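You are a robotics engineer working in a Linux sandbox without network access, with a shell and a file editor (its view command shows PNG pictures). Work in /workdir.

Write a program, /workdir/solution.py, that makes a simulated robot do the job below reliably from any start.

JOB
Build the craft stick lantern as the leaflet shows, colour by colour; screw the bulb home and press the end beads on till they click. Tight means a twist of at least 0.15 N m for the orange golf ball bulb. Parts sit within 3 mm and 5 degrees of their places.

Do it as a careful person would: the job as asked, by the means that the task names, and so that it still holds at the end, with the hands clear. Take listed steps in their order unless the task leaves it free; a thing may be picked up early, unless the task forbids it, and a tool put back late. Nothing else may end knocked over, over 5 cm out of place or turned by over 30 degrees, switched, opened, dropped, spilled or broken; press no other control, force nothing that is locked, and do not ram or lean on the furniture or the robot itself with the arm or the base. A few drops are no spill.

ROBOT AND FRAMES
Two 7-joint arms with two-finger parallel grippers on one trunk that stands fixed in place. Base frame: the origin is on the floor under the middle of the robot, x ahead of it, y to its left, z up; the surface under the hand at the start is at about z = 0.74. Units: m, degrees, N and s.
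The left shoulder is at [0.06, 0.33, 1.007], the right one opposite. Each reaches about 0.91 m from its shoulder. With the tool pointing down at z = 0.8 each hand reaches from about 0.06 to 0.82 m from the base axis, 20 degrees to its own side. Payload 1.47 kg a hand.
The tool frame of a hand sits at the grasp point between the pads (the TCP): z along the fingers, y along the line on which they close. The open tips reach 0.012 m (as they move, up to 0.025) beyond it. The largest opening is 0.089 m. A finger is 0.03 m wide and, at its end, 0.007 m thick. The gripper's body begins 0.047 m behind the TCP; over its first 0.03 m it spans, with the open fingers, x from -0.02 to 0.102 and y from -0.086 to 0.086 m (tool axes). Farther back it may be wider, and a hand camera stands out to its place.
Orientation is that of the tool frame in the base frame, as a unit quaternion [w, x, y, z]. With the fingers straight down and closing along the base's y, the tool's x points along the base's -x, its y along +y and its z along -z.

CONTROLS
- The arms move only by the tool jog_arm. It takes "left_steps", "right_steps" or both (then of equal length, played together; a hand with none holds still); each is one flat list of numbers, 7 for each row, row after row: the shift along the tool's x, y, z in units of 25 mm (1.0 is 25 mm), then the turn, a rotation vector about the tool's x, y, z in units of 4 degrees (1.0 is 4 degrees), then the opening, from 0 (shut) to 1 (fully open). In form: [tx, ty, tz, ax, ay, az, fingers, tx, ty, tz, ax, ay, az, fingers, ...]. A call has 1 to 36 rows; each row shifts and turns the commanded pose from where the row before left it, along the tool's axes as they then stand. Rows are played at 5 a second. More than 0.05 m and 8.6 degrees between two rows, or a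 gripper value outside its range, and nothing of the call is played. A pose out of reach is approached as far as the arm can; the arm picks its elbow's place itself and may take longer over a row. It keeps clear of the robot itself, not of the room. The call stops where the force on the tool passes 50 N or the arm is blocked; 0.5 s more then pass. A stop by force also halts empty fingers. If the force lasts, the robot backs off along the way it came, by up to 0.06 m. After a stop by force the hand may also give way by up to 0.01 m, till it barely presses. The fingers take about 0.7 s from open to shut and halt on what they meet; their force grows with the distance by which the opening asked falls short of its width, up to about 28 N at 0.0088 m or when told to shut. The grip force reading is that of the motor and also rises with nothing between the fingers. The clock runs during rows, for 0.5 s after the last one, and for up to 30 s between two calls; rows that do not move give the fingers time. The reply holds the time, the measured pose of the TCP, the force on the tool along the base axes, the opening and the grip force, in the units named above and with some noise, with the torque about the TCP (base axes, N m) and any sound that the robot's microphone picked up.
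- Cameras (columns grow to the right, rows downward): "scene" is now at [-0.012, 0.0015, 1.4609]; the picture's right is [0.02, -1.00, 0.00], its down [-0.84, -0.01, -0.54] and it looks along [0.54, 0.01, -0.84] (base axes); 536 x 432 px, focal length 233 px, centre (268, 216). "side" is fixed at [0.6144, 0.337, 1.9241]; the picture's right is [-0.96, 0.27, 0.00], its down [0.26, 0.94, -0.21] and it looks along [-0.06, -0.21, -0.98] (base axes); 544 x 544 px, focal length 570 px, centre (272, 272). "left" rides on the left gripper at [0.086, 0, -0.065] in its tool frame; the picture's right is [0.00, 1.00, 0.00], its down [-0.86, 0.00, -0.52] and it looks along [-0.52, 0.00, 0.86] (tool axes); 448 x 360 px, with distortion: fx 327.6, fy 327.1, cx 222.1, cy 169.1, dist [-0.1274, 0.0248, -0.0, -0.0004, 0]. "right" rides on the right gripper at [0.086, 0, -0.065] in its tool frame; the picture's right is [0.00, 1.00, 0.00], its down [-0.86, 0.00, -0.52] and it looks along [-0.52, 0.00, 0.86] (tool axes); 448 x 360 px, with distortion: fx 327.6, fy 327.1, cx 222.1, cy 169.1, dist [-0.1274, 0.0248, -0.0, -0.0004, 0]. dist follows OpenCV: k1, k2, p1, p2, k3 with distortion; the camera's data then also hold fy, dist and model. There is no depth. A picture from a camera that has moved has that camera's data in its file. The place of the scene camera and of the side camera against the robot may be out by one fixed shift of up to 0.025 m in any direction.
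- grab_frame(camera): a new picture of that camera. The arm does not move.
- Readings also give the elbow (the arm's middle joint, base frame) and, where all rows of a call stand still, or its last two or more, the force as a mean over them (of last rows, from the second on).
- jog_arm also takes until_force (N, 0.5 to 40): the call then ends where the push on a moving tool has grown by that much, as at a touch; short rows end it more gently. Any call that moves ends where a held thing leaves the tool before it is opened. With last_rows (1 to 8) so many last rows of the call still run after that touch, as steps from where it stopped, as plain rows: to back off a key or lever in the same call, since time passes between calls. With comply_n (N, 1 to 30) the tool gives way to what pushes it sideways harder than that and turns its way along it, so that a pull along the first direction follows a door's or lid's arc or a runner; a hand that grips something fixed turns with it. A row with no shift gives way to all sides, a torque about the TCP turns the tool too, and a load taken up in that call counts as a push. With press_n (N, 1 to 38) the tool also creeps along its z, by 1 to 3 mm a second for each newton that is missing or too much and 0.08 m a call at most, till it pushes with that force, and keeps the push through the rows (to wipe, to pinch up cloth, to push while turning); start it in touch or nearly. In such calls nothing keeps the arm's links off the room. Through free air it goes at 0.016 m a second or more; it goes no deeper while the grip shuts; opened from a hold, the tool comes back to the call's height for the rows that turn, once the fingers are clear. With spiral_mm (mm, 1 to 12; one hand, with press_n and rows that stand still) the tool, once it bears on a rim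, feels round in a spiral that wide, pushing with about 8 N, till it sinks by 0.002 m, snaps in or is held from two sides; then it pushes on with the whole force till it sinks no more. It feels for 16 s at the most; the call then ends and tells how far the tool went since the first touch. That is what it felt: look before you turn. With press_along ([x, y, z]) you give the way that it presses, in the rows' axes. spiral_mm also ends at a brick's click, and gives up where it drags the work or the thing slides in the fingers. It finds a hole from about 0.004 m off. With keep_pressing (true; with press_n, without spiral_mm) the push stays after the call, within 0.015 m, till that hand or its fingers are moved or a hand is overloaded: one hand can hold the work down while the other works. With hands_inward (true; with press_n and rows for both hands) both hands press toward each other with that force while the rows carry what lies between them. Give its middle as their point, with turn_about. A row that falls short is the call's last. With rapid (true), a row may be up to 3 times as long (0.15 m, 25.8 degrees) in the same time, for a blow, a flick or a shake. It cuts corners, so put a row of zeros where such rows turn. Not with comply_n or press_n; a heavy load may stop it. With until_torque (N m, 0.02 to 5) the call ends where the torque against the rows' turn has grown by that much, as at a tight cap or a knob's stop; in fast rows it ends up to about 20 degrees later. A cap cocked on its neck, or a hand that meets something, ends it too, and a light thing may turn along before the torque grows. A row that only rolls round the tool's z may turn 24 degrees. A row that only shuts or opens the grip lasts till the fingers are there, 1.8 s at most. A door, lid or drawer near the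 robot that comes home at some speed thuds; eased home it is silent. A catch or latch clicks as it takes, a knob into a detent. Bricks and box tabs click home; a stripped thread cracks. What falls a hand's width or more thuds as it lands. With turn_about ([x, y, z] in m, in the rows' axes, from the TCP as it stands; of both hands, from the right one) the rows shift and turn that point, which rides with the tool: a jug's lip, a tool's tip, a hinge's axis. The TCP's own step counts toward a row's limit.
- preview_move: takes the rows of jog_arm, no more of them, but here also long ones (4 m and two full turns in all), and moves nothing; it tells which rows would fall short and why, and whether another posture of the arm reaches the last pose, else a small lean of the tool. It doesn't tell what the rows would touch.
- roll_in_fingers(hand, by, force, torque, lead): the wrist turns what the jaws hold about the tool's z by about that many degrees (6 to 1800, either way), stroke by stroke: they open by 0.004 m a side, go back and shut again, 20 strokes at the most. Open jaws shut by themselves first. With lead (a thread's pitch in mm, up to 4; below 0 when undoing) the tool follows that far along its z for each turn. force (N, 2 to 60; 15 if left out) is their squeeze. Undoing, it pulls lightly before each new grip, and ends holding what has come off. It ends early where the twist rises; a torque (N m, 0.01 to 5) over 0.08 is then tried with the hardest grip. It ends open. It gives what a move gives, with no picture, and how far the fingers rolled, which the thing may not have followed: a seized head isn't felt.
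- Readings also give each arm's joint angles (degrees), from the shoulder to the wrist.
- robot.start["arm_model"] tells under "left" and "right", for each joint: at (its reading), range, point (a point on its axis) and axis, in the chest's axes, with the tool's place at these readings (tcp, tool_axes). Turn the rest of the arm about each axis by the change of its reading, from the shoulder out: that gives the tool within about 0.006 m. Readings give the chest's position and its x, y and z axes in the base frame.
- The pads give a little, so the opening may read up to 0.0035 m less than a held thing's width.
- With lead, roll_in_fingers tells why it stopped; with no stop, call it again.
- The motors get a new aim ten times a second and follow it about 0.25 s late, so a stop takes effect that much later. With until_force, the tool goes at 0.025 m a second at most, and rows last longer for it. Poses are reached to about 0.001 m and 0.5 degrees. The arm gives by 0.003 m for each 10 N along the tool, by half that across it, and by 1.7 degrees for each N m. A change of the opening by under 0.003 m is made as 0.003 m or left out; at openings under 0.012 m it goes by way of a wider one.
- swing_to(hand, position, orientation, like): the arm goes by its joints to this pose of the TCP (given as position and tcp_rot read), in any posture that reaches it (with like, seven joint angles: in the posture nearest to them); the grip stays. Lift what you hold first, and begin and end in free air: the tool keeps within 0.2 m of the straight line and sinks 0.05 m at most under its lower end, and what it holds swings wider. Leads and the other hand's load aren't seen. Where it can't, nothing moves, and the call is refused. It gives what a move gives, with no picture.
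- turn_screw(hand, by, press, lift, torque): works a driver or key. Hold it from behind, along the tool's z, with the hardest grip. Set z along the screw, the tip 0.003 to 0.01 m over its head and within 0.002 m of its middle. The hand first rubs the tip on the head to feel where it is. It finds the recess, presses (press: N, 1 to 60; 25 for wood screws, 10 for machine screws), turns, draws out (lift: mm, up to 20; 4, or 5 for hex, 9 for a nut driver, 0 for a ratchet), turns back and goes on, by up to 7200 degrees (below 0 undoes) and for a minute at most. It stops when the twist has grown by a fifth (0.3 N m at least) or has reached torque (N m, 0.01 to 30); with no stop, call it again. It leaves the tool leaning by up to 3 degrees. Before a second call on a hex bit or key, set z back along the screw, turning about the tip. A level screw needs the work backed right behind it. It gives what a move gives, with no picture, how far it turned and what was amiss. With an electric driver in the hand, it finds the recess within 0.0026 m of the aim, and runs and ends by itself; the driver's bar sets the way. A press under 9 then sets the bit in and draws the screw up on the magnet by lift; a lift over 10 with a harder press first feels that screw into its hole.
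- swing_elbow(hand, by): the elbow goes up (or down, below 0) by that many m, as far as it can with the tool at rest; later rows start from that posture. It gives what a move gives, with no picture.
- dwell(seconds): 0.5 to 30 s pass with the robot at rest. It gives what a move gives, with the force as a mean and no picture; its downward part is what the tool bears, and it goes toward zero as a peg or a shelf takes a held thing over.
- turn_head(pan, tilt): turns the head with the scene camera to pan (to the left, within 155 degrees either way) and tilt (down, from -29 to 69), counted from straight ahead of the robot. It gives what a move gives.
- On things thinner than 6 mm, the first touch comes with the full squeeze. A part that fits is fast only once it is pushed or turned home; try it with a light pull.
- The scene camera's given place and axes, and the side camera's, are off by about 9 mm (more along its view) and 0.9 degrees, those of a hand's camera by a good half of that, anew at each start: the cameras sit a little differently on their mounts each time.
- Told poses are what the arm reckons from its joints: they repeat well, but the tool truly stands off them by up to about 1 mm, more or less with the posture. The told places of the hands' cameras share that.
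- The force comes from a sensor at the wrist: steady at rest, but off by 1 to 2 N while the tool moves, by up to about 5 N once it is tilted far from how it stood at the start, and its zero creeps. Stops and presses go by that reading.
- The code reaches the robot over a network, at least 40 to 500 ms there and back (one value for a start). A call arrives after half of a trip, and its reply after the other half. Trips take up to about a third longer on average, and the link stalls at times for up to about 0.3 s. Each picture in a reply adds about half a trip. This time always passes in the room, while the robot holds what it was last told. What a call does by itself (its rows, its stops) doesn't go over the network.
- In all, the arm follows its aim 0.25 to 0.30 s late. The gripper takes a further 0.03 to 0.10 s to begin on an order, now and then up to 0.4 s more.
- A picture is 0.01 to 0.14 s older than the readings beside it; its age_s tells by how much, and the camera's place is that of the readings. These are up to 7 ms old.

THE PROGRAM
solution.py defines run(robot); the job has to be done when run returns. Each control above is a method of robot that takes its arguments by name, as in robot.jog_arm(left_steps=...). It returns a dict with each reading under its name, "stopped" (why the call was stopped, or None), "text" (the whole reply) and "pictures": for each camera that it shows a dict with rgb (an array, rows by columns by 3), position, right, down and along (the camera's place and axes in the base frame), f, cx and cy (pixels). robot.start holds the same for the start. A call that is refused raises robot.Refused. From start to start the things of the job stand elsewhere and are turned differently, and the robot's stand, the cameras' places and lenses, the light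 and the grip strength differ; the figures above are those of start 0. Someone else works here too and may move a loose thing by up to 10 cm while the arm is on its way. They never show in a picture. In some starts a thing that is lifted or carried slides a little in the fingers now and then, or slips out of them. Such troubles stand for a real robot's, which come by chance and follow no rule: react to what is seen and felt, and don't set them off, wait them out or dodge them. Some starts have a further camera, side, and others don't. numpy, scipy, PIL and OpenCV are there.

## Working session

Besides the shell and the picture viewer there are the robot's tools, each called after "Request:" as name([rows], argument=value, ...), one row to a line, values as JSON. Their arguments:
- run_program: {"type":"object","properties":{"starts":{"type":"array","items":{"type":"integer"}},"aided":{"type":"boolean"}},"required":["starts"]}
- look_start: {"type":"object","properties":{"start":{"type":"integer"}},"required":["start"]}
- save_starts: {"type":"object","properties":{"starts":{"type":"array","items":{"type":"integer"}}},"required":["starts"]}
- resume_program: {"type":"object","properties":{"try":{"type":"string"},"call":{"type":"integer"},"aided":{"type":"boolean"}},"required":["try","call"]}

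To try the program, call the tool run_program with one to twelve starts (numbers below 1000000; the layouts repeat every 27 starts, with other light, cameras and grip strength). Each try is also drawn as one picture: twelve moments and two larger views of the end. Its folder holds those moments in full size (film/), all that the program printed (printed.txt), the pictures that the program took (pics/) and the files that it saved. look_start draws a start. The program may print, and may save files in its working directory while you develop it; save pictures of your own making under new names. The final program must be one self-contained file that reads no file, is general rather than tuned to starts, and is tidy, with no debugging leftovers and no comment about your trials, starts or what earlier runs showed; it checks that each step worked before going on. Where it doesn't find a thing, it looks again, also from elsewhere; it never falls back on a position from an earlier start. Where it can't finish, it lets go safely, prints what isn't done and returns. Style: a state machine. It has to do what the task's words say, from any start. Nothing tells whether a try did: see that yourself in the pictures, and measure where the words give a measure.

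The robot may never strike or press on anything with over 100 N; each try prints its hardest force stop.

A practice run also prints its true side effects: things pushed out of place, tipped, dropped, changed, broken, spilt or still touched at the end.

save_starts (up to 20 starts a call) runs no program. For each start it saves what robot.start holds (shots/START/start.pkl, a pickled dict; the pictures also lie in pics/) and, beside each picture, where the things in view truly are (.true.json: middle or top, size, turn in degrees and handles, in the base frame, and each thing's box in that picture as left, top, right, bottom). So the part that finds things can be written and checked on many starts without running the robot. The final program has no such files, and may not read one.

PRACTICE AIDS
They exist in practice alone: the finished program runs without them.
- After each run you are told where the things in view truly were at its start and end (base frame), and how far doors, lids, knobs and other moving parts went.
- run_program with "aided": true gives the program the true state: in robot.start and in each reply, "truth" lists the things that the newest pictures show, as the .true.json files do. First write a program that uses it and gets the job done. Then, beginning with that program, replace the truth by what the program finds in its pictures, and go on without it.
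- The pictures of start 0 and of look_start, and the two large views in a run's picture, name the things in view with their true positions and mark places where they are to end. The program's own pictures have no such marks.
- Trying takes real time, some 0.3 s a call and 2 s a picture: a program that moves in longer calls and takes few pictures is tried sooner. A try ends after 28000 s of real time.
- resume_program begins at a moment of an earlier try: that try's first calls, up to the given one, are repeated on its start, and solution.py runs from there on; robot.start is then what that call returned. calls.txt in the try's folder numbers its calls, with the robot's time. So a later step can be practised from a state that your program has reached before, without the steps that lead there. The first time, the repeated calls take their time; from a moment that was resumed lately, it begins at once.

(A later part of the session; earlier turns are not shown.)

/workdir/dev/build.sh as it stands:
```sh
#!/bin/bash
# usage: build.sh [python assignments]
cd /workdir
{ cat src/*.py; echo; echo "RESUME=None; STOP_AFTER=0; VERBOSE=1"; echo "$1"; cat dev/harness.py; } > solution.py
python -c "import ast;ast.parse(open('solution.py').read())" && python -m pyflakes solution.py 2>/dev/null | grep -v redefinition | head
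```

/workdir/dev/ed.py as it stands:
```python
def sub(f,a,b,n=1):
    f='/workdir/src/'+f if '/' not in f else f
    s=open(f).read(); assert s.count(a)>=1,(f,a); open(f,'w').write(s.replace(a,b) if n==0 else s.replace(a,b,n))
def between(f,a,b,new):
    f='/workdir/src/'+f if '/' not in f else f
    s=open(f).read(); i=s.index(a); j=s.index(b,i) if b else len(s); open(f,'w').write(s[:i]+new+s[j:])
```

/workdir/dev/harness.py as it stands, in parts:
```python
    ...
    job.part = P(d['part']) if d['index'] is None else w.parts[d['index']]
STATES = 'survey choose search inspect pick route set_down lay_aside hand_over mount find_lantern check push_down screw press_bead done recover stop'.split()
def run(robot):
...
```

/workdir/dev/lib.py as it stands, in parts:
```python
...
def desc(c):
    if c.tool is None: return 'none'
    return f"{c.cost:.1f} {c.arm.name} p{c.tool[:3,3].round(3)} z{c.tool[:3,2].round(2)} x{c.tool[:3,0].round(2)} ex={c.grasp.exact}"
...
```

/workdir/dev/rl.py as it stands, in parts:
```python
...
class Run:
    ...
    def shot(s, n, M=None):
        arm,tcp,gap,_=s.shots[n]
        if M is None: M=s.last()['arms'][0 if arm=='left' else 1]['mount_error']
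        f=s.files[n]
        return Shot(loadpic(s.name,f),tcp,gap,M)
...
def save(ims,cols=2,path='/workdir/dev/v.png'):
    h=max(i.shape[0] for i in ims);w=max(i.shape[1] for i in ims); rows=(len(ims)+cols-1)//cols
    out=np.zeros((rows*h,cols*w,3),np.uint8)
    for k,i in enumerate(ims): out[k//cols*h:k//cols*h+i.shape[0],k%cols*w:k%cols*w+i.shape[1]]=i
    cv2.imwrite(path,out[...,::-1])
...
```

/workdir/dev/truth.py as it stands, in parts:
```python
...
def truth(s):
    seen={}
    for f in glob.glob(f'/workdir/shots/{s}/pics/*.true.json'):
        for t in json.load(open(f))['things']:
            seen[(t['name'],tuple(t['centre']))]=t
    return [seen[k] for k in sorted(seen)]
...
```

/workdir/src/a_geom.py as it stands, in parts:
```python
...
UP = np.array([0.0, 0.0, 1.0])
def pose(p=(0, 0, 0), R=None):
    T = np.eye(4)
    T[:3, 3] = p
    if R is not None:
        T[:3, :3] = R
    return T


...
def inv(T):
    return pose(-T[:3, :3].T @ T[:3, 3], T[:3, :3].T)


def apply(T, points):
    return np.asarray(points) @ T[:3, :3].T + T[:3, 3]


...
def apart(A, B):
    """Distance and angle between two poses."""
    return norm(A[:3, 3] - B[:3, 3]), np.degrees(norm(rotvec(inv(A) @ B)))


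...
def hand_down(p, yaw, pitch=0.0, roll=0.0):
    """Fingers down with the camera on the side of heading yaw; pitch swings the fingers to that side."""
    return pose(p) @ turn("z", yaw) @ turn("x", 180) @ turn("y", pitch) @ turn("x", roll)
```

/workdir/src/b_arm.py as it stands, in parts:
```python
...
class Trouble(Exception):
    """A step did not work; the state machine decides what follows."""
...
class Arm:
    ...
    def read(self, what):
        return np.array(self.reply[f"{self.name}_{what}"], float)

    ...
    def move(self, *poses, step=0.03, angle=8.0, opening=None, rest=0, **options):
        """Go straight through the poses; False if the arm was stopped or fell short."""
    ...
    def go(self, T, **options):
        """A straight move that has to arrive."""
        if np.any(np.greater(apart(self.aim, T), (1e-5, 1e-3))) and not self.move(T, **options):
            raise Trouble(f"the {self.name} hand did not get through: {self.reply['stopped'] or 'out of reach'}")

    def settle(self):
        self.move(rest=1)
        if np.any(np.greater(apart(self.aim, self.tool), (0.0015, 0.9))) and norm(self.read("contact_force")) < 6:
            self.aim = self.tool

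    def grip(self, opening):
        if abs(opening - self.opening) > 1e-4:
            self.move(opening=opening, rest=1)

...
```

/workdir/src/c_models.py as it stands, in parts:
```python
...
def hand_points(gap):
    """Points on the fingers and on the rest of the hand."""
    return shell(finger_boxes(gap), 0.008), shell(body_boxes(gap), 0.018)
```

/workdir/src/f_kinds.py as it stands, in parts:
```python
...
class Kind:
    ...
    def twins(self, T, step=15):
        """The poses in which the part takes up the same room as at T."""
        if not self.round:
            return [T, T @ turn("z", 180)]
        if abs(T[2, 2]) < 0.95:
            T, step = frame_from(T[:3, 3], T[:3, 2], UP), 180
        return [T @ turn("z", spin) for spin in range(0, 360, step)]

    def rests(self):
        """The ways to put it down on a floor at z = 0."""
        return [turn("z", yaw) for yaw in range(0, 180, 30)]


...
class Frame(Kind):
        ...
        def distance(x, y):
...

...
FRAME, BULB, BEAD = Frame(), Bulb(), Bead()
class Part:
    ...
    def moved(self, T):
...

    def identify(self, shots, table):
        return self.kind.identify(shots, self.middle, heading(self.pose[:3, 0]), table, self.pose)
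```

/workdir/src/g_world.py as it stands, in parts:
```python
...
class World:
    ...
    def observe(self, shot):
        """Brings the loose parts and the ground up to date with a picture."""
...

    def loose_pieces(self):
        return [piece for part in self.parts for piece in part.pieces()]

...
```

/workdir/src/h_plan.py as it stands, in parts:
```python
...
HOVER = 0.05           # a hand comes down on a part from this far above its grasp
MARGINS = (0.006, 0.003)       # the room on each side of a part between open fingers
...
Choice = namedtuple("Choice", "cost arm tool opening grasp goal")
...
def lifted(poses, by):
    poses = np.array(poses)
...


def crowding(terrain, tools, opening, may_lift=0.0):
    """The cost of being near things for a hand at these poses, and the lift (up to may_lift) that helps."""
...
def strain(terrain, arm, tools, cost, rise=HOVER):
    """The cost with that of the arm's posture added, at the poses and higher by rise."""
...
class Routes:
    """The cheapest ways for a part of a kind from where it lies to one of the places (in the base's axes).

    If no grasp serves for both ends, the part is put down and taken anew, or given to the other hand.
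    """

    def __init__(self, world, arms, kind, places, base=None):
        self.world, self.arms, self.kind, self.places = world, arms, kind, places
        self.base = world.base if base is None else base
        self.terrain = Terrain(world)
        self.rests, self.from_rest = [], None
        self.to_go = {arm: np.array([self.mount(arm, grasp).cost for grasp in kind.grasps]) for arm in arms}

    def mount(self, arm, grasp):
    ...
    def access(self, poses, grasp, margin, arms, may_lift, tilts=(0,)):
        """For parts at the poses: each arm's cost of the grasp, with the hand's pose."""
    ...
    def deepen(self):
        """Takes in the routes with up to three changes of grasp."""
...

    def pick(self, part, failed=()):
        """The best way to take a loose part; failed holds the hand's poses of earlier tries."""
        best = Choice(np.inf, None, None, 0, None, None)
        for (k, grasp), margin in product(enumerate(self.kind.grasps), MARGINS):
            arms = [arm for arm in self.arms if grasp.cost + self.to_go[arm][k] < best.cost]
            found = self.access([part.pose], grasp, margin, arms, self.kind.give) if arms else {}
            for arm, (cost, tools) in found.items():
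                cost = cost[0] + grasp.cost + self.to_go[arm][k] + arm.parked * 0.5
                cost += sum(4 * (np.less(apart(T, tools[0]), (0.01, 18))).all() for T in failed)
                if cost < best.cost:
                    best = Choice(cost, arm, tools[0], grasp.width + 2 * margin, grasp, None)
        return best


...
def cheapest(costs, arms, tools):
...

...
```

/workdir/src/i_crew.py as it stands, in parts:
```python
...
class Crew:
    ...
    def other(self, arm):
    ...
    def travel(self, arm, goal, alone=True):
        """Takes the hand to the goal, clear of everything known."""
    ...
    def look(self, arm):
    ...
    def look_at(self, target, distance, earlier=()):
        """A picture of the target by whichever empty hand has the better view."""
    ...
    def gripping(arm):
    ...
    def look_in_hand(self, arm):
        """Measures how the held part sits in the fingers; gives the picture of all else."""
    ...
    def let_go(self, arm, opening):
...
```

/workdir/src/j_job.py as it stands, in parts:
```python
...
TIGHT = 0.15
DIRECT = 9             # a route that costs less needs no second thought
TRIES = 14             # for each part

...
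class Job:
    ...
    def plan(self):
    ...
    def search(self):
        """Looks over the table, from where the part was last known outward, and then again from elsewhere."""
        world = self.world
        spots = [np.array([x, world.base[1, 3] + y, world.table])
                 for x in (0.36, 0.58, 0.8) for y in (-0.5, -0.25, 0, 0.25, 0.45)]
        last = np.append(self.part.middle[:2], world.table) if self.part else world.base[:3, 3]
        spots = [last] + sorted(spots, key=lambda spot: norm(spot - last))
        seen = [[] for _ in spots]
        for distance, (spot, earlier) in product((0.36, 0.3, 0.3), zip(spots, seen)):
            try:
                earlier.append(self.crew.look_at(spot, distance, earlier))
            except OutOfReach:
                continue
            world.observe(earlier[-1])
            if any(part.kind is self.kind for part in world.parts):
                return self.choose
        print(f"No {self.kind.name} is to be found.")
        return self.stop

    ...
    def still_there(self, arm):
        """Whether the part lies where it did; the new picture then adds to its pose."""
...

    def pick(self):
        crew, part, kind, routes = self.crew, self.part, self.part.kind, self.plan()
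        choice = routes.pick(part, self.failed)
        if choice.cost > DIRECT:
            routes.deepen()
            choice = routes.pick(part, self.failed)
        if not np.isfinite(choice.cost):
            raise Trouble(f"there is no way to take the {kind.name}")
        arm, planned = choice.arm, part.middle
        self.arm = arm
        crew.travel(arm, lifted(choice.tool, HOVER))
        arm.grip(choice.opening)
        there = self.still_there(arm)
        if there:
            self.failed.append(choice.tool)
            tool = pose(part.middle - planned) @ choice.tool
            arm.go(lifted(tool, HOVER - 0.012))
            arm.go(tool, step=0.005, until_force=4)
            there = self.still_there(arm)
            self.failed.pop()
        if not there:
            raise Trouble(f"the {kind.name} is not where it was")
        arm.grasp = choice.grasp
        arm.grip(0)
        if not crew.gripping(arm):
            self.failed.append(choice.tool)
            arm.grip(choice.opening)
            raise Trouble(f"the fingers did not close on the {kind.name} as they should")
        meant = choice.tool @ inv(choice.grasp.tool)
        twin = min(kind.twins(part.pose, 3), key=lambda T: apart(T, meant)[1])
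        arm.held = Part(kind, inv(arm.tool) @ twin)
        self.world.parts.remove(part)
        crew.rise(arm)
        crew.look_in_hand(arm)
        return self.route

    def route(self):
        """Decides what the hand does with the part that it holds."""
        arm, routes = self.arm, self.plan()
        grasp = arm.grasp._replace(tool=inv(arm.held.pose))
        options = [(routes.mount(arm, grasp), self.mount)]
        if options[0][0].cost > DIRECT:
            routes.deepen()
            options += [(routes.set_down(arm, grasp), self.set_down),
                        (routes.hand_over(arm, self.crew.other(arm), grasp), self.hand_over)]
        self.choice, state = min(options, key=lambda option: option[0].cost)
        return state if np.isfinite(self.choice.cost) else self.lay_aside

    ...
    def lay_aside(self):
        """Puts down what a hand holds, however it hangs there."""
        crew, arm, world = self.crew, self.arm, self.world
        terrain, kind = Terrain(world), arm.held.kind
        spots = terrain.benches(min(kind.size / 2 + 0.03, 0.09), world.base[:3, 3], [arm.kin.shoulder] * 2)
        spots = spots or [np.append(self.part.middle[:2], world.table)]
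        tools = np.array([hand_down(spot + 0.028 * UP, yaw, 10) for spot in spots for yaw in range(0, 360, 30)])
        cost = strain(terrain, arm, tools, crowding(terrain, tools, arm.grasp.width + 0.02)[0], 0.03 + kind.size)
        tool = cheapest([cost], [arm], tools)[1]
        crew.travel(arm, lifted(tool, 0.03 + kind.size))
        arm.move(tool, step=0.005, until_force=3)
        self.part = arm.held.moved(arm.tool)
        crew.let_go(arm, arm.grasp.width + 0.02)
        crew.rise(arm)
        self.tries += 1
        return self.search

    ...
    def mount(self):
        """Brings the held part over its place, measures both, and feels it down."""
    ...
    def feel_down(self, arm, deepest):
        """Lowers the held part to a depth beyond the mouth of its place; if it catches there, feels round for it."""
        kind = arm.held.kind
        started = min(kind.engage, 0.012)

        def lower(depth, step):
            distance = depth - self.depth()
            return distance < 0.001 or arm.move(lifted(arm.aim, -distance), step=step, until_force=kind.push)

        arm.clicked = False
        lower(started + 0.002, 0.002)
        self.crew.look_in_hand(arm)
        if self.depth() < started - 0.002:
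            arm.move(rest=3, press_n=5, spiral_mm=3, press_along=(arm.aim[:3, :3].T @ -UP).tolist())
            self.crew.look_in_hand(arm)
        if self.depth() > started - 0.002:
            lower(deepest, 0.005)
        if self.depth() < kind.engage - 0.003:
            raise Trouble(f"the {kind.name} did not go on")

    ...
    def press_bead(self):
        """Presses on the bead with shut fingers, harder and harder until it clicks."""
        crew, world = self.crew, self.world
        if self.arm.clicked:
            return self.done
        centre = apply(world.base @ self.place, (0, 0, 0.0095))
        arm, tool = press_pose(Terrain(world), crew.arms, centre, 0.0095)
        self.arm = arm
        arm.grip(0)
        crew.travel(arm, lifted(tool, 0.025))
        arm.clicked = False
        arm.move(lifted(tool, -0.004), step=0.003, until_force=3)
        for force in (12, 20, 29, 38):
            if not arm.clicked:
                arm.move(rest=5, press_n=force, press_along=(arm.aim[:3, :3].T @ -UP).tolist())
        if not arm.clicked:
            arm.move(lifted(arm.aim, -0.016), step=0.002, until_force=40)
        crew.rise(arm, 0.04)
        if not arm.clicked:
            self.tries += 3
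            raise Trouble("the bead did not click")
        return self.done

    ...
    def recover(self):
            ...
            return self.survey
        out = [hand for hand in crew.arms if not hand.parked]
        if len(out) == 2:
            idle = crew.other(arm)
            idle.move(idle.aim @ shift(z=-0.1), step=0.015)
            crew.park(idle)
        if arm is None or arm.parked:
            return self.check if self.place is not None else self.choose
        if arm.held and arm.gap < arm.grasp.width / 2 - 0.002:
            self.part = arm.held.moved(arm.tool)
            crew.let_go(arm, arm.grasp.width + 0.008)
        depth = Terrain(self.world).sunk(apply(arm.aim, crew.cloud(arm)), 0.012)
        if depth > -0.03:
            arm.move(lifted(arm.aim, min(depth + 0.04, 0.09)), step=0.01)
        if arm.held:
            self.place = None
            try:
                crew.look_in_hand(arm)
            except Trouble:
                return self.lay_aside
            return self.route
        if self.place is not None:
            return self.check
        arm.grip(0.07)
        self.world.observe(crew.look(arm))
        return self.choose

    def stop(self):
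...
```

```bash
cd /workdir/dev && cat > t21.py <<'E'
from rl import *
r=Run('018_start1'); r9=Run('018_start9')
ims=[r.shot(n).rgb.astype(np.uint8) for n in (144,147,152)]+[r9.shot(n).rgb.astype(np.uint8) for n in (121,125,129)]
save(ims,3)
for s in (1,9): print([(t['centre'],t['yaw'],t['tilt']) for t in truth(s) if 'green' in t['name']])
E
python t21.py; cat ../src/d_vision.py
```

```text
[([0.482, -0.245, 0.752], 130.0, 4), ([0.549, 0.345, 0.756], -84.0, 0), ([0.555, -0.222, 0.756], -87.0, 0), ([0.592, 0.35, 0.756], -84.0, 0)]
[([0.463, -0.152, 0.748], -75.0, 0), ([0.605, -0.19, 0.756], -90.0, 0), ([0.605, 0.372, 0.756], -87.0, 0), ([0.648, 0.374, 0.756], -87.0, 0)]


# ---------------------------------------------------------------- pictures

MOUNT = pose((0.086, 0, -0.065), np.array([[0, 1, 0], [-0.8563, 0, -0.5165], [-0.5165, 0, 0.8563]]).T)


class Shot:
    """A picture of a hand camera, with its geometry."""

    def __init__(self, picture, tcp, gap, mount_error):
        axes = np.column_stack([picture["right"], picture["down"], picture["along"]])
        self.tool = pose(tcp, Rotation.from_matrix(axes @ MOUNT[:3, :3].T).as_matrix())
        self.remount(mount_error)
        self.focal = np.array([picture["f"], picture.get("fy", picture["f"])])
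        self.centre = np.array([picture["cx"], picture["cy"]])
        self.dist = np.array(picture.get("dist", np.zeros(5)), float)
        self.rgb = picture["rgb"].astype(np.float32)
        self.size = self.rgb.shape[:2]
        self.smooth = cv2.GaussianBlur(self.rgb, (0, 0), 0.6)
        self.hidden = self.cover([Piece(corners(box)) for box in finger_boxes(gap)], self.tool, grow=9)
        self.colours = colour_maps(self.smooth, ~self.hidden)

    def remount(self, mount_error):
        self.camera = self.tool @ MOUNT @ mount_error

    def without(self, pieces, grow=5):
        """The same picture with whatever these pieces cover left out."""
        shot = copy(self)
        shot.hidden = self.hidden | self.cover(pieces, np.eye(4), grow)
        return shot

    def shows(self, points, margin=4):
        """Which of the points are in the picture and not hidden."""
        pixels = self.project(points)
        columns, rows = np.clip(np.round(pixels).astype(int), 0, np.array(self.size[::-1]) - 1).T
        return self.inside(pixels, margin) & ~self.hidden[rows, columns].T & (self.rays(points)[1] > 0.03)

    @property
    def eye(self):
        return self.camera[:3, 3]

    def rays(self, points, camera=None):
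        """Points as undistorted picture coordinates, and their depths."""
        local = apply(inv(self.camera if camera is None else camera), points)
        return local[..., :2] / np.maximum(local[..., 2:], 0.01), local[..., 2]

    def distort(self, xy):
        k1, k2, p1, p2, k3 = self.dist
        x, y = xy[..., 0], xy[..., 1]
        r2 = np.minimum(x * x + y * y, 1.5)
        scale = 1 + r2 * (k1 + r2 * (k2 + r2 * k3))
        tangential = np.stack([2 * p1 * x * y + p2 * (r2 + 2 * x * x), p1 * (r2 + 2 * y * y) + 2 * p2 * x * y], -1)
        return (xy * scale[..., None] + tangential) * self.focal + self.centre

    def project(self, points, camera=None):
        return self.distort(self.rays(points, camera)[0])

    def direction(self, pixels):
        pixels = np.asarray(pixels, float)
        xy = (pixels - self.centre) / self.focal
        for _ in range(12):
            xy = xy + (pixels - self.distort(xy)) / self.focal
        return unit(np.concatenate([xy, np.ones_like(xy[..., :1])], -1) @ self.camera[:3, :3].T)

    def on_level(self, pixels, z):
        d = self.direction(pixels)
        return self.eye + d * ((z - self.eye[2]) / np.minimum(d[..., 2], -0.05))[..., None]

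    def inside(self, pixels, margin=0):
        return np.all((pixels >= margin) & (pixels <= np.array(self.size[::-1]) - 1 - margin), -1)

    def cover(self, pieces, T, grow=1):
        """The pixels that a model at T covers."""
        mask = (self.draw(pieces, T)[0] >= 0).astype(np.uint8)
        return cv2.dilate(mask, cv2.getStructuringElement(cv2.MORPH_ELLIPSE, (grow, grow))) > 0

    def draw(self, pieces, T):
        """Paints the pieces far to near: the picture of their ranks, and each one's outline in its model."""
        eye = apply(inv(T), self.eye)
        order = sorted(pieces, key=lambda piece: -abs(eye[2] - piece.middle[2]) - 0.002 * norm(eye - piece.middle))
        ranks, outlines = np.full(self.size, -1, np.int16), []
        for rank, piece in enumerate(order):
            xy, depth = self.rays(apply(T, piece.points))
            if depth.min() < 0.012 or np.abs(xy).min(0).max() > 3:
                outlines.append((piece, None, None))
                continue
            hull = cv2.convexHull((xy * 1000).astype(np.float32), returnPoints=False)[:, 0]
            hull = np.append(hull, hull[0])
            run = np.append(0, np.cumsum(norm(np.diff(xy[hull], axis=0)) + 1e-9)) * self.focal[0]
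            count = int(np.clip(run[-1] / 3, 12, 400))
            at = (np.arange(count) + 0.5) * run[-1] / count
            points = np.column_stack([np.interp(at, run, piece.points[hull, k]) for k in range(3)])
            pixels = self.project(apply(T, points))
            cv2.fillPoly(ranks, [np.round(np.clip(pixels, -2000, 2000) * 16).astype(np.int32)], rank, shift=4)
            outlines.append((piece, points, pixels))
        return ranks, outlines

    def edges(self, pieces, T):
        """The visible outline of a model at T: model points, outward normals in the picture, and pieces."""
        ranks, outlines = self.draw(pieces, T)
        names = np.array([piece.colour for piece, _, _ in outlines] + [""])
        found = []
        for rank, (piece, points, pixels) in enumerate(outlines):
            if points is None or piece.weight == 0:
                continue
            tangent = unit(np.roll(pixels, -1, 0) - np.roll(pixels, 1, 0))
            normal = np.column_stack([tangent[:, 1], -tangent[:, 0]])
            keep = self.inside(pixels, 5)
            points, pixels, normal = points[keep], pixels[keep], normal[keep]
            within, beyond = (ranks[tuple(np.round(pixels + d * normal).astype(int).T[::-1])] for d in (-1.5, 2.0))
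            keep = (within <= rank) & (beyond < rank) & (names[beyond] != piece.colour)
            keep &= ~self.hidden[tuple(np.round(pixels).astype(int).T[::-1])]
            found.append((points[keep], normal[keep], np.full(keep.sum(), piece)))
        if not found:
            return np.zeros((0, 3)), np.zeros((0, 2)), np.zeros(0, object)
        return tuple(np.concatenate(column) for column in zip(*found))


def sample(image, pixels):
    pixels = pixels.astype(np.float32)
    return cv2.remap(image, pixels[..., 0], pixels[..., 1], cv2.INTER_LINEAR, borderMode=cv2.BORDER_REPLICATE)


def ramp(value, low, high):
    return np.clip((value - low) / (high - low), 0, 1)


def colour_maps(rgb, visible):
    """How much each pixel looks like each of the kit's colours, from 0 to 1."""
    top = rgb.max(2)
    grey = visible & (top - rgb.min(2) < 0.2 * top) & (top > 50) & (top < 240)
    cast = np.median(rgb[grey], 0) if grey.mean() > 0.05 else np.ones(3)
    balanced = rgb * np.clip(cast.mean() / cast * (0.97, 1.0, 1.02), 0.88, 1.12).astype(np.float32)
    hue, strength, value = cv2.split(cv2.cvtColor(balanced / 255, cv2.COLOR_RGB2HSV))

    def near(centre, width, edge):
        return ramp(np.abs(wrap(hue - centre)), width + edge, width)

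    lit = ramp(value, 0.06, 0.14)
    return {
        "red": near(0, 8, 5) * ramp(strength, 0.35, 0.5) * lit,
        "green": near(125, 30, 20) * ramp(strength, 0.25, 0.4) * lit,
        "yellow": near(51, 7, 4) * ramp(strength, 0.52, 0.66) * ramp(value, 0.15, 0.3),
        "blue": near(220, 15, 12) * ramp(strength, 0.35, 0.55) * ramp(value, 0.04, 0.1),
        "orange": near(29, 7, 5) * ramp(strength, 0.55, 0.7) * lit,
        "bright orange": near(28, 7, 5) * ramp(strength, 0.6, 0.74) * ramp(value, 0.38, 0.52),
        "brown": near(20, 8, 6) * ramp(strength, 0.25, 0.38) * ramp(value, 0.8, 0.65) * lit,
        "cream": near(38, 14, 12) * ramp(strength, 0.04, 0.09) * ramp(strength, 0.36, 0.28) * ramp(value, 0.3, 0.45),
        "grey": ramp(strength, 0.24, 0.16) * lit,
        "board": near(39, 6, 3) * ramp(strength, 0.16, 0.24) * ramp(strength, 0.68, 0.6) * lit,
        "coloured": ramp(strength, 0.25, 0.35) * lit,
    }


# how many pixels within its outline a colour may first show; glossy rims mirror their surroundings
VIVID = {"red": (2,), "green": (2,), "yellow": (2,), "blue": (2, 4), "orange": (2, 5, 9)}


def edge_strength(shot, pixels, normals, pieces, offsets):
    """How much the picture looks like each outline point at the offsets along its normal."""
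    line = pixels[:, None] + normals[:, None] * offsets[:, None]
    out, along = normals[:, None], normals[:, None, ::-1] * (1, -1)
    step = sum(sample(shot.smooth, line + 0.8 * out + k * along) - sample(shot.smooth, line - 0.8 * out + k * along)
               for k in (-0.8, 0.8))
    contrast = norm(step) / 2
    belief = contrast / (contrast + 25) * ramp(contrast, 3, 8)
    names = np.array([piece.colour for piece in pieces])
    for name in set(names) & set(VIVID):
        rows = names == name
        beyond, *within = (sample(shot.colours[name], line[rows] - d * out[rows]) for d in (-3, *VIVID[name]))
        belief[rows] *= (0.1 + 0.9 * np.max(within, 0)) * (1 - 0.7 * beyond)
    rows = names == "hole"
    belief[rows] *= np.where(step[rows].sum(2) > 0, 1, 0.2)
    return contrast, belief


class Fit:
    """A model's pose fitted to its outline in one or more pictures."""

    def __init__(self, shots, pieces, T, slack, reaches=(7, 5, 3, 2.5, 2)):
        """slack: how far T may be off, along (m) and about (degrees) its own axes."""
        self.shots, self.pose, self.support, self.score, self.seen = shots, T, 0.0, 0.0, 0
        prior = 1 / np.concatenate([slack[:3], np.radians(slack[3:])])
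        change = np.zeros(6)
        for reach in reaches:
            matches = [self.match(shot, pieces, reach) for shot in shots]
            self.seen = sum(len(match[1]) for match in matches)
            if self.seen < 10:
                return

            def residuals(v):
                return np.concatenate([np.sum((shot.project(apply(T @ twist(v), points)) - target) * normals, 1)
                                       for shot, points, normals, target, _, _ in matches])

            belief = np.concatenate([match[4] for match in matches])
            self.pieces = np.concatenate([match[5] for match in matches])
            trust = belief * [piece.weight for piece in self.pieces]
            r = residuals(change)
            J = np.column_stack([residuals(change + d) - r for d in np.eye(6) * 1e-5]) / 1e-5
            step = np.zeros(6)
            for scale in (reach, reach / 2, reach / 3.5):
                w = trust / (1 + ((r + J @ step) / scale) ** 2) ** 2
                H = J.T @ (J * w[:, None]) + np.diag(prior ** 2)
                step = -np.linalg.solve(H, J.T @ (w * r) + prior ** 2 * change)
            change = change + step
            self.pose, self.misses = T @ twist(change), r + J @ step
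        self.good = (np.abs(self.misses) < 1.2) & (belief > 0.12)
        self.support = float(self.good.mean())
        self.score = float(np.sum(belief / (1 + (self.misses / 0.7) ** 2)) / (self.seen + 10))

    def match(self, shot, pieces, reach):
        points, normals, owners = shot.edges(pieces, self.pose)
        if not len(points):
            return shot, points, normals, normals, np.zeros(0), owners
        pixels = shot.project(apply(self.pose, points))
        offsets = np.arange(-reach - 0.5, reach + 0.6, 0.5)
        contrast, belief = edge_strength(shot, pixels, normals, owners, offsets)
        before, at, after = contrast[:, :-2], contrast[:, 1:-1], contrast[:, 2:]
        belief = belief[:, 1:-1] * (at >= before) * (at > after)
        best = (np.arange(len(points)), np.argmax(belief * np.exp(-0.5 * (offsets[1:-1] / reach) ** 2), 1))
        fine = 0.25 * (after - before)[best] / np.maximum(2 * at - before - after, 1e-3)[best]
        target = pixels + normals * (offsets[1:-1][best[1]] + np.clip(fine, -0.3, 0.3))[:, None]
        return shot, points, normals, target, belief[best], owners

    def share(self, colour, unseen=0.0):
        """How much of the visible outline of that colour was found."""
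        rows = [piece.colour == colour for piece in self.pieces] if self.seen >= 10 else []
        return float(self.good[rows].mean()) if sum(rows) > 5 else unseen
```

View /workdir/dev/v.png

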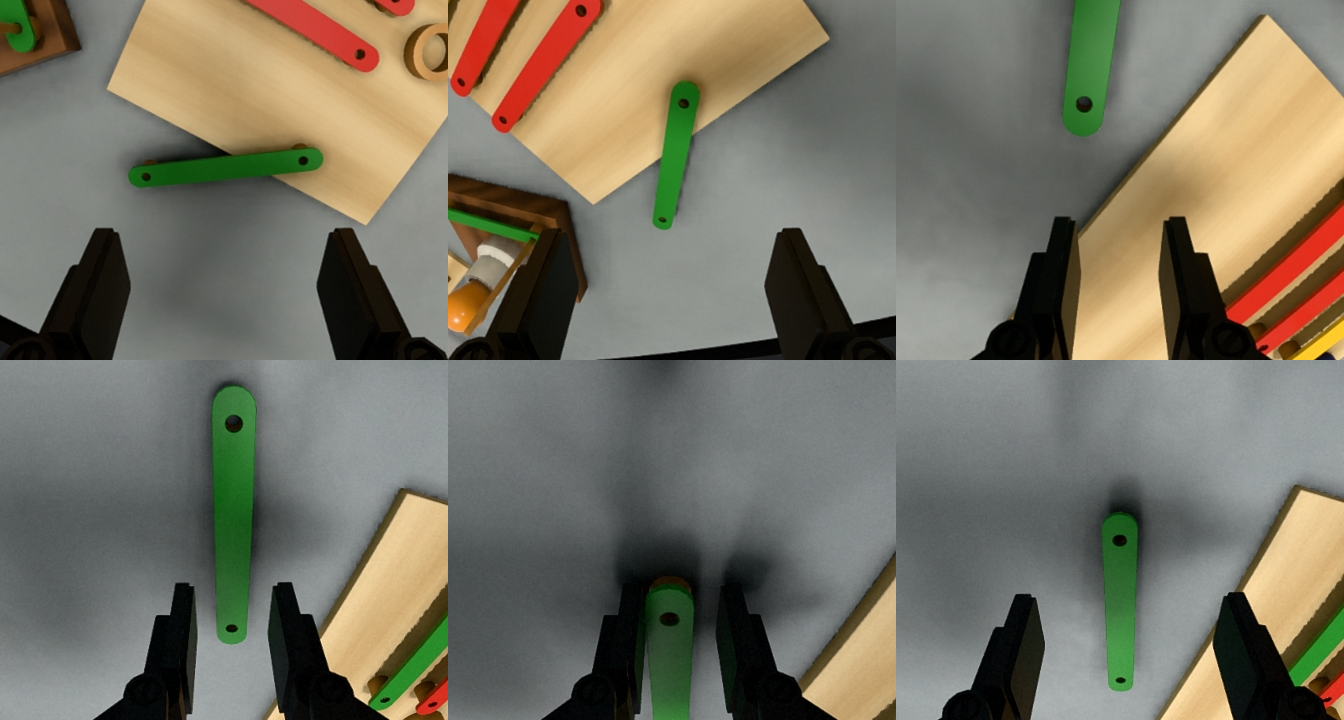

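```bash
cd /workdir/dev && cat ed.py && cat > e1.py <<'E'
from ed import *
sub('b_arm.py','''        """A straight move that has to arrive."""
        if np.any(np.greater(apart(self.aim, T), (1e-5, 1e-3))) and not self.move(T, **options):
            raise Trouble(f"the {self.name} hand did not get through: {self.reply['stopped'] or 'out of reach'}")
''','''        """A straight move that has to arrive; a second try makes up for an aim that a push had shifted."""
        if np.all(np.less(apart(self.aim, T), (1e-5, 1e-3))) or self.move(T, **options):
            return
        if self.reply["stopped"] or not self.move(T, **options):
            raise Trouble(f"the {self.name} hand did not get through: {self.reply['stopped'] or 'out of reach'}")
''')
between('j_job.py','''        arm.clicked = False
        arm.move(lifted(tool, -0.004)''','''        crew.rise(arm, 0.04)''','''        arm.clicked = False
        arm.move(rest=2)
        idle = arm.read("contact_force")
        arm.move(lifted(tool, -0.004), step=0.003, until_force=3)
        for _ in range(24):
            force = arm.read("contact_force") - idle
            if arm.clicked or force[2] > HARDEST_PUSH:
                break
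            arm.nudge((*(SIDEWAYS_GIVE * force[:2]), -0.001))
''')
sub('j_job.py','''"""Presses on the bead with shut fingers, harder and harder until it clicks."""''','''"""Presses on the bead with shut fingers, harder and harder until it clicks, and keeps the push straight."""''')
sub('j_job.py','''DIRECT = 9 ''','''HARDEST_PUSH = 43
SIDEWAYS_GIVE = 0.0002    # m for each newton
DIRECT = 9 ''')
sub('b_arm.py','''    def settle(self):''','''    def nudge(self, by):
        """Shifts the commanded pose a little, however far the tool itself follows."""
        goal = pose(by) @ self.aim
        self.move(goal, rest=2)
        self.aim = self.tool if self.reply["stopped"] else goal

    def settle(self):''')
sub('h_plan.py','''    def pick(self, part, failed=()):
        """The best way to take a loose part; failed holds the hand's poses of earlier tries."""
        best = Choice(np.inf, None, None, 0, None, None)
        for (k, grasp), margin in product(enumerate(self.kind.grasps), MARGINS):
            arms = [arm for arm in self.arms if grasp.cost + self.to_go[arm][k] < best.cost]
            found = self.access([part.pose], grasp, margin, arms, self.kind.give) if arms else {}
''','''    def pick(self, part, failed=()):
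        """The best way to take a loose part; failed holds the hand's poses of earlier tries."""
        best = Choice(np.inf, None, None, 0, None, None)
        T = part.pose if self.places else self.kind.as_taken_anyhow(part.pose)
        for (k, grasp), margin in product(enumerate(self.kind.grasps), MARGINS):
            arms = [arm for arm in self.arms if grasp.cost + self.to_go[arm][k] < best.cost]
            found = self.access([T], grasp, margin, arms, self.kind.give) if arms else {}
''')
sub('h_plan.py','''        self.to_go = {arm: np.array([self.mount(arm, grasp).cost for grasp in kind.grasps]) for arm in arms}
''','''        self.to_go = {arm: np.array([self.mount(arm, grasp).cost if places else 0 for grasp in kind.grasps])
                      for arm in arms}
''')
sub('h_plan.py','''    If no grasp serves for both ends, the part is put down and taken anew, or given to the other hand.
''','''    If no grasp serves for both ends, the part is put down and taken anew, or given to the other hand.
    With no places, it is only to be taken away.
''')
sub('f_kinds.py','''    def rests(self):
        """The ways to put''','''    def as_taken_anyhow(self, T):
        """The pose to plan a grasp for if it doesn't matter how the part ends up in the fingers."""
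        return T

    def rests(self):
        """The ways to put''')
sub('f_kinds.py','''    def rests(self):
        lying =''','''    def as_taken_anyhow(self, T):
        return pose(apply(T, self.anchor) - self.anchor)

    def rests(self):
        lying =''')
between('j_job.py','''    def pick(self):''','''    def route(self):''','''    def pick(self):
        """Takes the part so that it can go on its way to its place."""
        part, routes = self.part, self.plan()
        if part.kind is not self.kind:
            return self.clear_away
        choice = routes.pick(part, self.failed)
        if choice.cost > DIRECT:
            routes.deepen()
            choice = routes.pick(part, self.failed)
        if choice.cost > CRAMPED:
            return self.clear_away
        self.take(choice)
        self.crew.look_in_hand(self.arm)
        return self.route

    def clear_away(self):
        """Takes a part that lies in a tight spot anyhow, or else turns to the part next to it."""
        world, part = self.world, self.part
        choice = Routes(world, self.crew.arms, part.kind, []).pick(part, self.failed)
        others = [other for other in world.parts if other is not part and part.distance(other) < 0.025]
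        self.tries += 1
        if choice.cost > CRAMPED / 2 and others and self.tries % 4 < 2:
            self.part = min(others, key=part.distance)
            return self.inspect
        if not np.isfinite(choice.cost):
            self.tries += 3
            raise Trouble(f"there is no way to take the {part.kind.name}")
        self.take(choice)
        return self.lay_aside

    def take(self, choice):
        crew, part, kind = self.crew, self.part, self.part.kind
        arm, planned = choice.arm, part.middle
        self.arm = arm
        crew.travel(arm, lifted(choice.tool, HOVER))
        arm.grip(choice.opening)
        there = self.still_there(arm)
        if there:
            self.failed.append(choice.tool)
            tool = pose(part.middle - planned) @ choice.tool
            arm.go(lifted(tool, HOVER - 0.012))
            arm.go(tool, step=0.005, until_force=4)
            there = self.still_there(arm)
            self.failed.pop()
        if not there:
            raise Trouble(f"the {kind.name} is not where it was")
        arm.grasp = choice.grasp
        arm.grip(0)
        if not crew.gripping(arm):
            self.failed.append(choice.tool)
            arm.grip(choice.opening)
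            raise Trouble(f"the fingers did not close on the {kind.name} as they should")
        meant = choice.tool @ inv(choice.grasp.tool)
        twin = min(kind.twins(part.pose, 3), key=lambda T: apart(T, meant)[1])
        arm.held = Part(kind, inv(arm.tool) @ twin)
        self.world.parts.remove(part)
        crew.rise(arm)

''')
sub('j_job.py','''TRIES = 14 ''','''CRAMPED = 50           # one that costs more would scrape along something
TRIES = 14 ''')
sub('f_kinds.py','''    def identify(self, shots, table):
        return self.kind''','''    def distance(self, other):
        return cKDTree(apply(self.pose, self.kind.hull)).query(apply(other.pose, other.kind.hull))[0].min()

    def identify(self, shots, table):
        return self.kind''')
between('j_job.py','''        tools = np.array([hand_down(spot + 0.028 * UP''','''        self.part = arm.held.moved(arm.tool)
        crew.let_go(arm, arm.grasp.width + 0.02)''','''        fingers, hull = hand_points(round(arm.grasp.width, 3))[0], apply(arm.held.pose, kind.hull)
        tools, cost = [], []
        for spot, yaw, pitch in product(spots, range(0, 360, 30), range(-10, 41, 10)):
            T = hand_down((0, 0, 0), yaw, pitch)
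            middle, lowest = apply(T, arm.held.middle), apply(T, fingers)[:, 2].min()
            tools.append(pose(spot - (*middle[:2], lowest - 0.002)) @ T)
            cost.append(100 * (middle[2] - apply(T, hull)[:, 2].min()))
        tools, rise = np.array(tools), 0.03 + kind.size / 2
        cost = strain(terrain, arm, tools, cost + crowding(terrain, tools, arm.grasp.width + 0.02)[0], rise)
        tool = cheapest([cost], [arm], tools)[1]
        crew.travel(arm, lifted(tool, rise))
        arm.move(tool, step=0.005, until_force=3)
''')
E
python e1.py; sed -i 's/pick route set_down/pick clear_away route set_down/; s/(.set_down., .hand_over., .search./("set_down", "clear_away", "hand_over", "search"/' harness.py; grep -n "clear_away" harness.py | cut -c1-150; sed -n '/def lay_aside/,/def hand_over/p' ../src/j_job.py
```

```text
def sub(f,a,b,n=1):
    f='/workdir/src/'+f if '/' not in f else f
    s=open(f).read(); assert s.count(a)>=1,(f,a); open(f,'w').write(s.replace(a,b) if n==0 else s.replace(a,b,n))
def between(f,a,b,new):
    f='/workdir/src/'+f if '/' not in f else f
    s=open(f).read(); i=s.index(a); j=s.index(b,i) if b else len(s); open(f,'w').write(s[:i]+new+s[j:])
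49:STATES = 'survey choose search inspect pick clear_away route set_down lay_aside hand_over mount find_lantern check push_down screw press_bead done 
66:            if name in ("set_down", "clear_away", "hand_over", "search", 'lay_aside', 'find_lantern', 'push_down') and VERBOSE: print(f'[{spy.n}] {
    def lay_aside(self):
        """Puts down what a hand holds, however it hangs there."""
        crew, arm, world = self.crew, self.arm, self.world
        terrain, kind = Terrain(world), arm.held.kind
        spots = terrain.benches(min(kind.size / 2 + 0.03, 0.09), world.base[:3, 3], [arm.kin.shoulder] * 2)
        spots = spots or [np.append(self.part.middle[:2], world.table)]
        fingers, hull = hand_points(round(arm.grasp.width, 3))[0], apply(arm.held.pose, kind.hull)
        tools, cost = [], []
        for spot, yaw, pitch in product(spots, range(0, 360, 30), range(-10, 41, 10)):
            T = hand_down((0, 0, 0), yaw, pitch)
            middle, lowest = apply(T, arm.held.middle), apply(T, fingers)[:, 2].min()
            tools.append(pose(spot - (*middle[:2], lowest - 0.002)) @ T)
            cost.append(100 * (middle[2] - apply(T, hull)[:, 2].min()))
        tools, rise = np.array(tools), 0.03 + kind.size / 2
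        cost = strain(terrain, arm, tools, cost + crowding(terrain, tools, arm.grasp.width + 0.02)[0], rise)
        tool = cheapest([cost], [arm], tools)[1]
        crew.travel(arm, lifted(tool, rise))
        arm.move(tool, step=0.005, until_force=3)
        self.part = arm.held.moved(arm.tool)
        crew.let_go(arm, arm.grasp.width + 0.02)
        crew.rise(arm)
        self.tries += 1
        return self.search

    def hand_over(self):
```

```bash
cd /workdir/dev && cat > e2.py <<'E'
from ed import *
between('j_job.py','''    def clear_away(self):''','''    def take(self, choice):''','''    def clear_away(self):
        """The part lies in a tight spot: it, or a part next to it, is taken anyhow and laid aside."""
        near = [part for part in self.world.parts if part.distance(self.part) < 0.025]
        choices = [Routes(self.world, self.crew.arms, part.kind, []).pick(part, self.failed) for part in near]
        choice, part = min(zip(choices, near), key=lambda pair: pair[0].cost + 5 * (pair[1] is not self.part))
        self.tries += 1
        if not np.isfinite(choice.cost):
            self.tries += 2
            raise Trouble(f"there is no way to take the {self.part.kind.name}")
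        if part is not self.part:
            self.part = part
            return self.inspect
        self.take(choice)
        self.failed = []
        return self.lay_aside

''')
sub('j_job.py','''        if choice.cost > CRAMPED:
''','''        if choice.cost + 15 * len(self.failed) > CRAMPED:
''')
sub('j_job.py','CRAMPED = 50           # one that costs more would scrape along something','CRAMPED = 60           # one that costs more is not worth a try')
between('j_job.py','''        seen = [[] for _ in spots]''','''        print(f"No {self.kind.name}''','''        seen = [[] for _ in spots]
        for n, (distance, (spot, earlier)) in enumerate(product((0.36, 0.3, 0.3), zip(spots, seen))):
            try:
                earlier.append(self.crew.look_at(spot, distance, earlier))
            except OutOfReach:
                continue
            world.observe(earlier[-1])
            loose = sum(part.kind is self.kind for part in world.parts)
            if loose and (n > 2 or world.accounts_for(self.kind)):
                return self.choose
''')
sub('g_world.py','''    def loose_pieces(self):''','''    def accounts_for(self, kind):
        return sum(part.kind is kind for part in self.built + self.parts) >= kind.count

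    def loose_pieces(self):''')
sub('j_job.py','''        if arm.held and arm.gap < arm.grasp.width / 2 - 0.002:
            self.part = arm.held.moved(arm.tool)
            crew.let_go(arm, arm.grasp.width + 0.008)
''','''        lost = arm.held and arm.gap < arm.grasp.width / 2 - 0.002
        if lost:
            self.part = arm.held.moved(arm.tool)
            crew.let_go(arm, arm.grasp.width + 0.008)
''')
sub('j_job.py','''        self.world.observe(crew.look(arm))
        return self.choose
''','''        self.world.observe(crew.look(arm))
        return self.choose if self.world.accounts_for(self.kind) else self.search
''')
sub('j_job.py','''        lost = arm.held and arm.gap < arm.grasp.width / 2 - 0.002
        if lost:
''','''        if arm.held and arm.gap < arm.grasp.width / 2 - 0.002:
''')
E
python e2.py; cat > t22.py <<'E'
from rl import *
r=Run('018_start4')
job=r.job(761,'pick')
t0=time.time()
c=Routes(job.world,job.crew.arms,BEAD,[]).pick(job.part); print(desc(c),c.opening,time.time()-t0)
E
python t22.py; grep -n "drops\|left the\|leaves" ../runs/018*/trace.txt | head -3; sed -n 741,742p ../runs/018_start4/calls.txt | cut -c1-200; wc -l ../runs/018_start4/calls.txt; head -3 ../runs/018_start4/calls.txt | cut -c1-200
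```

```text
2.4 right p[ 0.776 -0.317  0.768] z[ 0.87 -0.   -0.5 ] x[0.5  0.   0.87] ex=False 0.031 1.0351619720458984
741 1353.2 s grab_frame
742 1355.7 s jog_arm
916 ../runs/018_start4/calls.txt
1 2.7 s swing_to
2 5.3 s swing_to
3 8.0 s swing_to
```

```bash
cd /workdir && dev/build.sh "RESUME=('/workdir/runs/018_start4/snaps.pkl',741,'press_bead')"
```

```text
(no output)
```

Request:
resume_program(try="018_start4", call=741)

```text
start 4: the program ran to its end; ended at 1604 s after 128 calls; force stops 0; side effects: none; picture: runs/019_start4/film.png
truly, at the start (base frame, m): lantern base middle [0.481, 0.051, 0.813], turned 128.0 degrees; green slat middle [0.598, 0.355, 0.756], turned -90.0 degrees; green slat middle [0.502, -0.235, 0.756], turned -91.0 degrees; yellow slat middle [0.512, 0.355, 0.756], turned -90.0 degrees; yellow slat middle [0.728, 0.355, 0.756], turned -90.0 degrees; red slat middle [0.632, -0.237, 0.756], turned -91.0 degrees; red slat middle [0.641, 0.355, 0.756], turned -90.0 degrees; green slat middle [0.35, -0.225, 0.748], turned -88.0 degrees; green slat middle [0.555, 0.355, 0.756], turned -90.0 degrees; yellow slat middle [0.62, 0.235, 0.756], turned 0.0 degrees; yellow slat middle [0.675, -0.238, 0.756], turned -91.0 degrees; red slat middle [0.685, 0.355, 0.756], turned -90.0 degrees; red slat middle [0.588, -0.237, 0.756], turned -91.0 degrees; handle frame middle [0.777, 0.092, 0.769], turned -148.0 degrees; orange golf ball bulb middle [0.619, -0.347, 0.785], turned 89.0 degrees; blue end bead middle [0.749, -0.11, 0.749], turned -103.0 degrees
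truly, at the end (base frame, m): lantern base middle [0.481, 0.051, 0.813], turned 124.0 degrees; green slat middle [0.53, 0.085, 0.821], turned -56.0 degrees; green slat middle [0.515, 0.001, 0.775], turned -146.0 degrees; yellow slat middle [0.515, 0.001, 0.836], turned 34.0 degrees; yellow slat middle [0.432, 0.017, 0.791], turned -56.0 degrees; red slat middle [0.531, 0.085, 0.851], turned -56.0 degrees; red slat middle [0.515, 0.001, 0.806], turned -146.0 degrees; green slat middle [0.447, 0.101, 0.775], turned -146.0 degrees; green slat middle [0.431, 0.017, 0.821], turned -56.0 degrees; yellow slat middle [0.53, 0.085, 0.791], turned -56.0 degrees; yellow slat middle [0.447, 0.101, 0.836], turned 34.0 degrees; red slat middle [0.447, 0.1, 0.806], turned -145.0 degrees; red slat middle [0.432, 0.017, 0.851], turned 124.0 degrees; handle frame middle [0.481, 0.051, 0.883], turned -145.0 degrees; orange golf ball bulb middle [0.481, 0.051, 0.833], turned -122.0 degrees; blue end bead middle [0.564, 0.035, 0.884], turned -98.0 degrees
[787] clear_away bead
[793] lay_aside bead
[798] search bead
The lantern is built.
calls 869 time 1603.4 built 18
```

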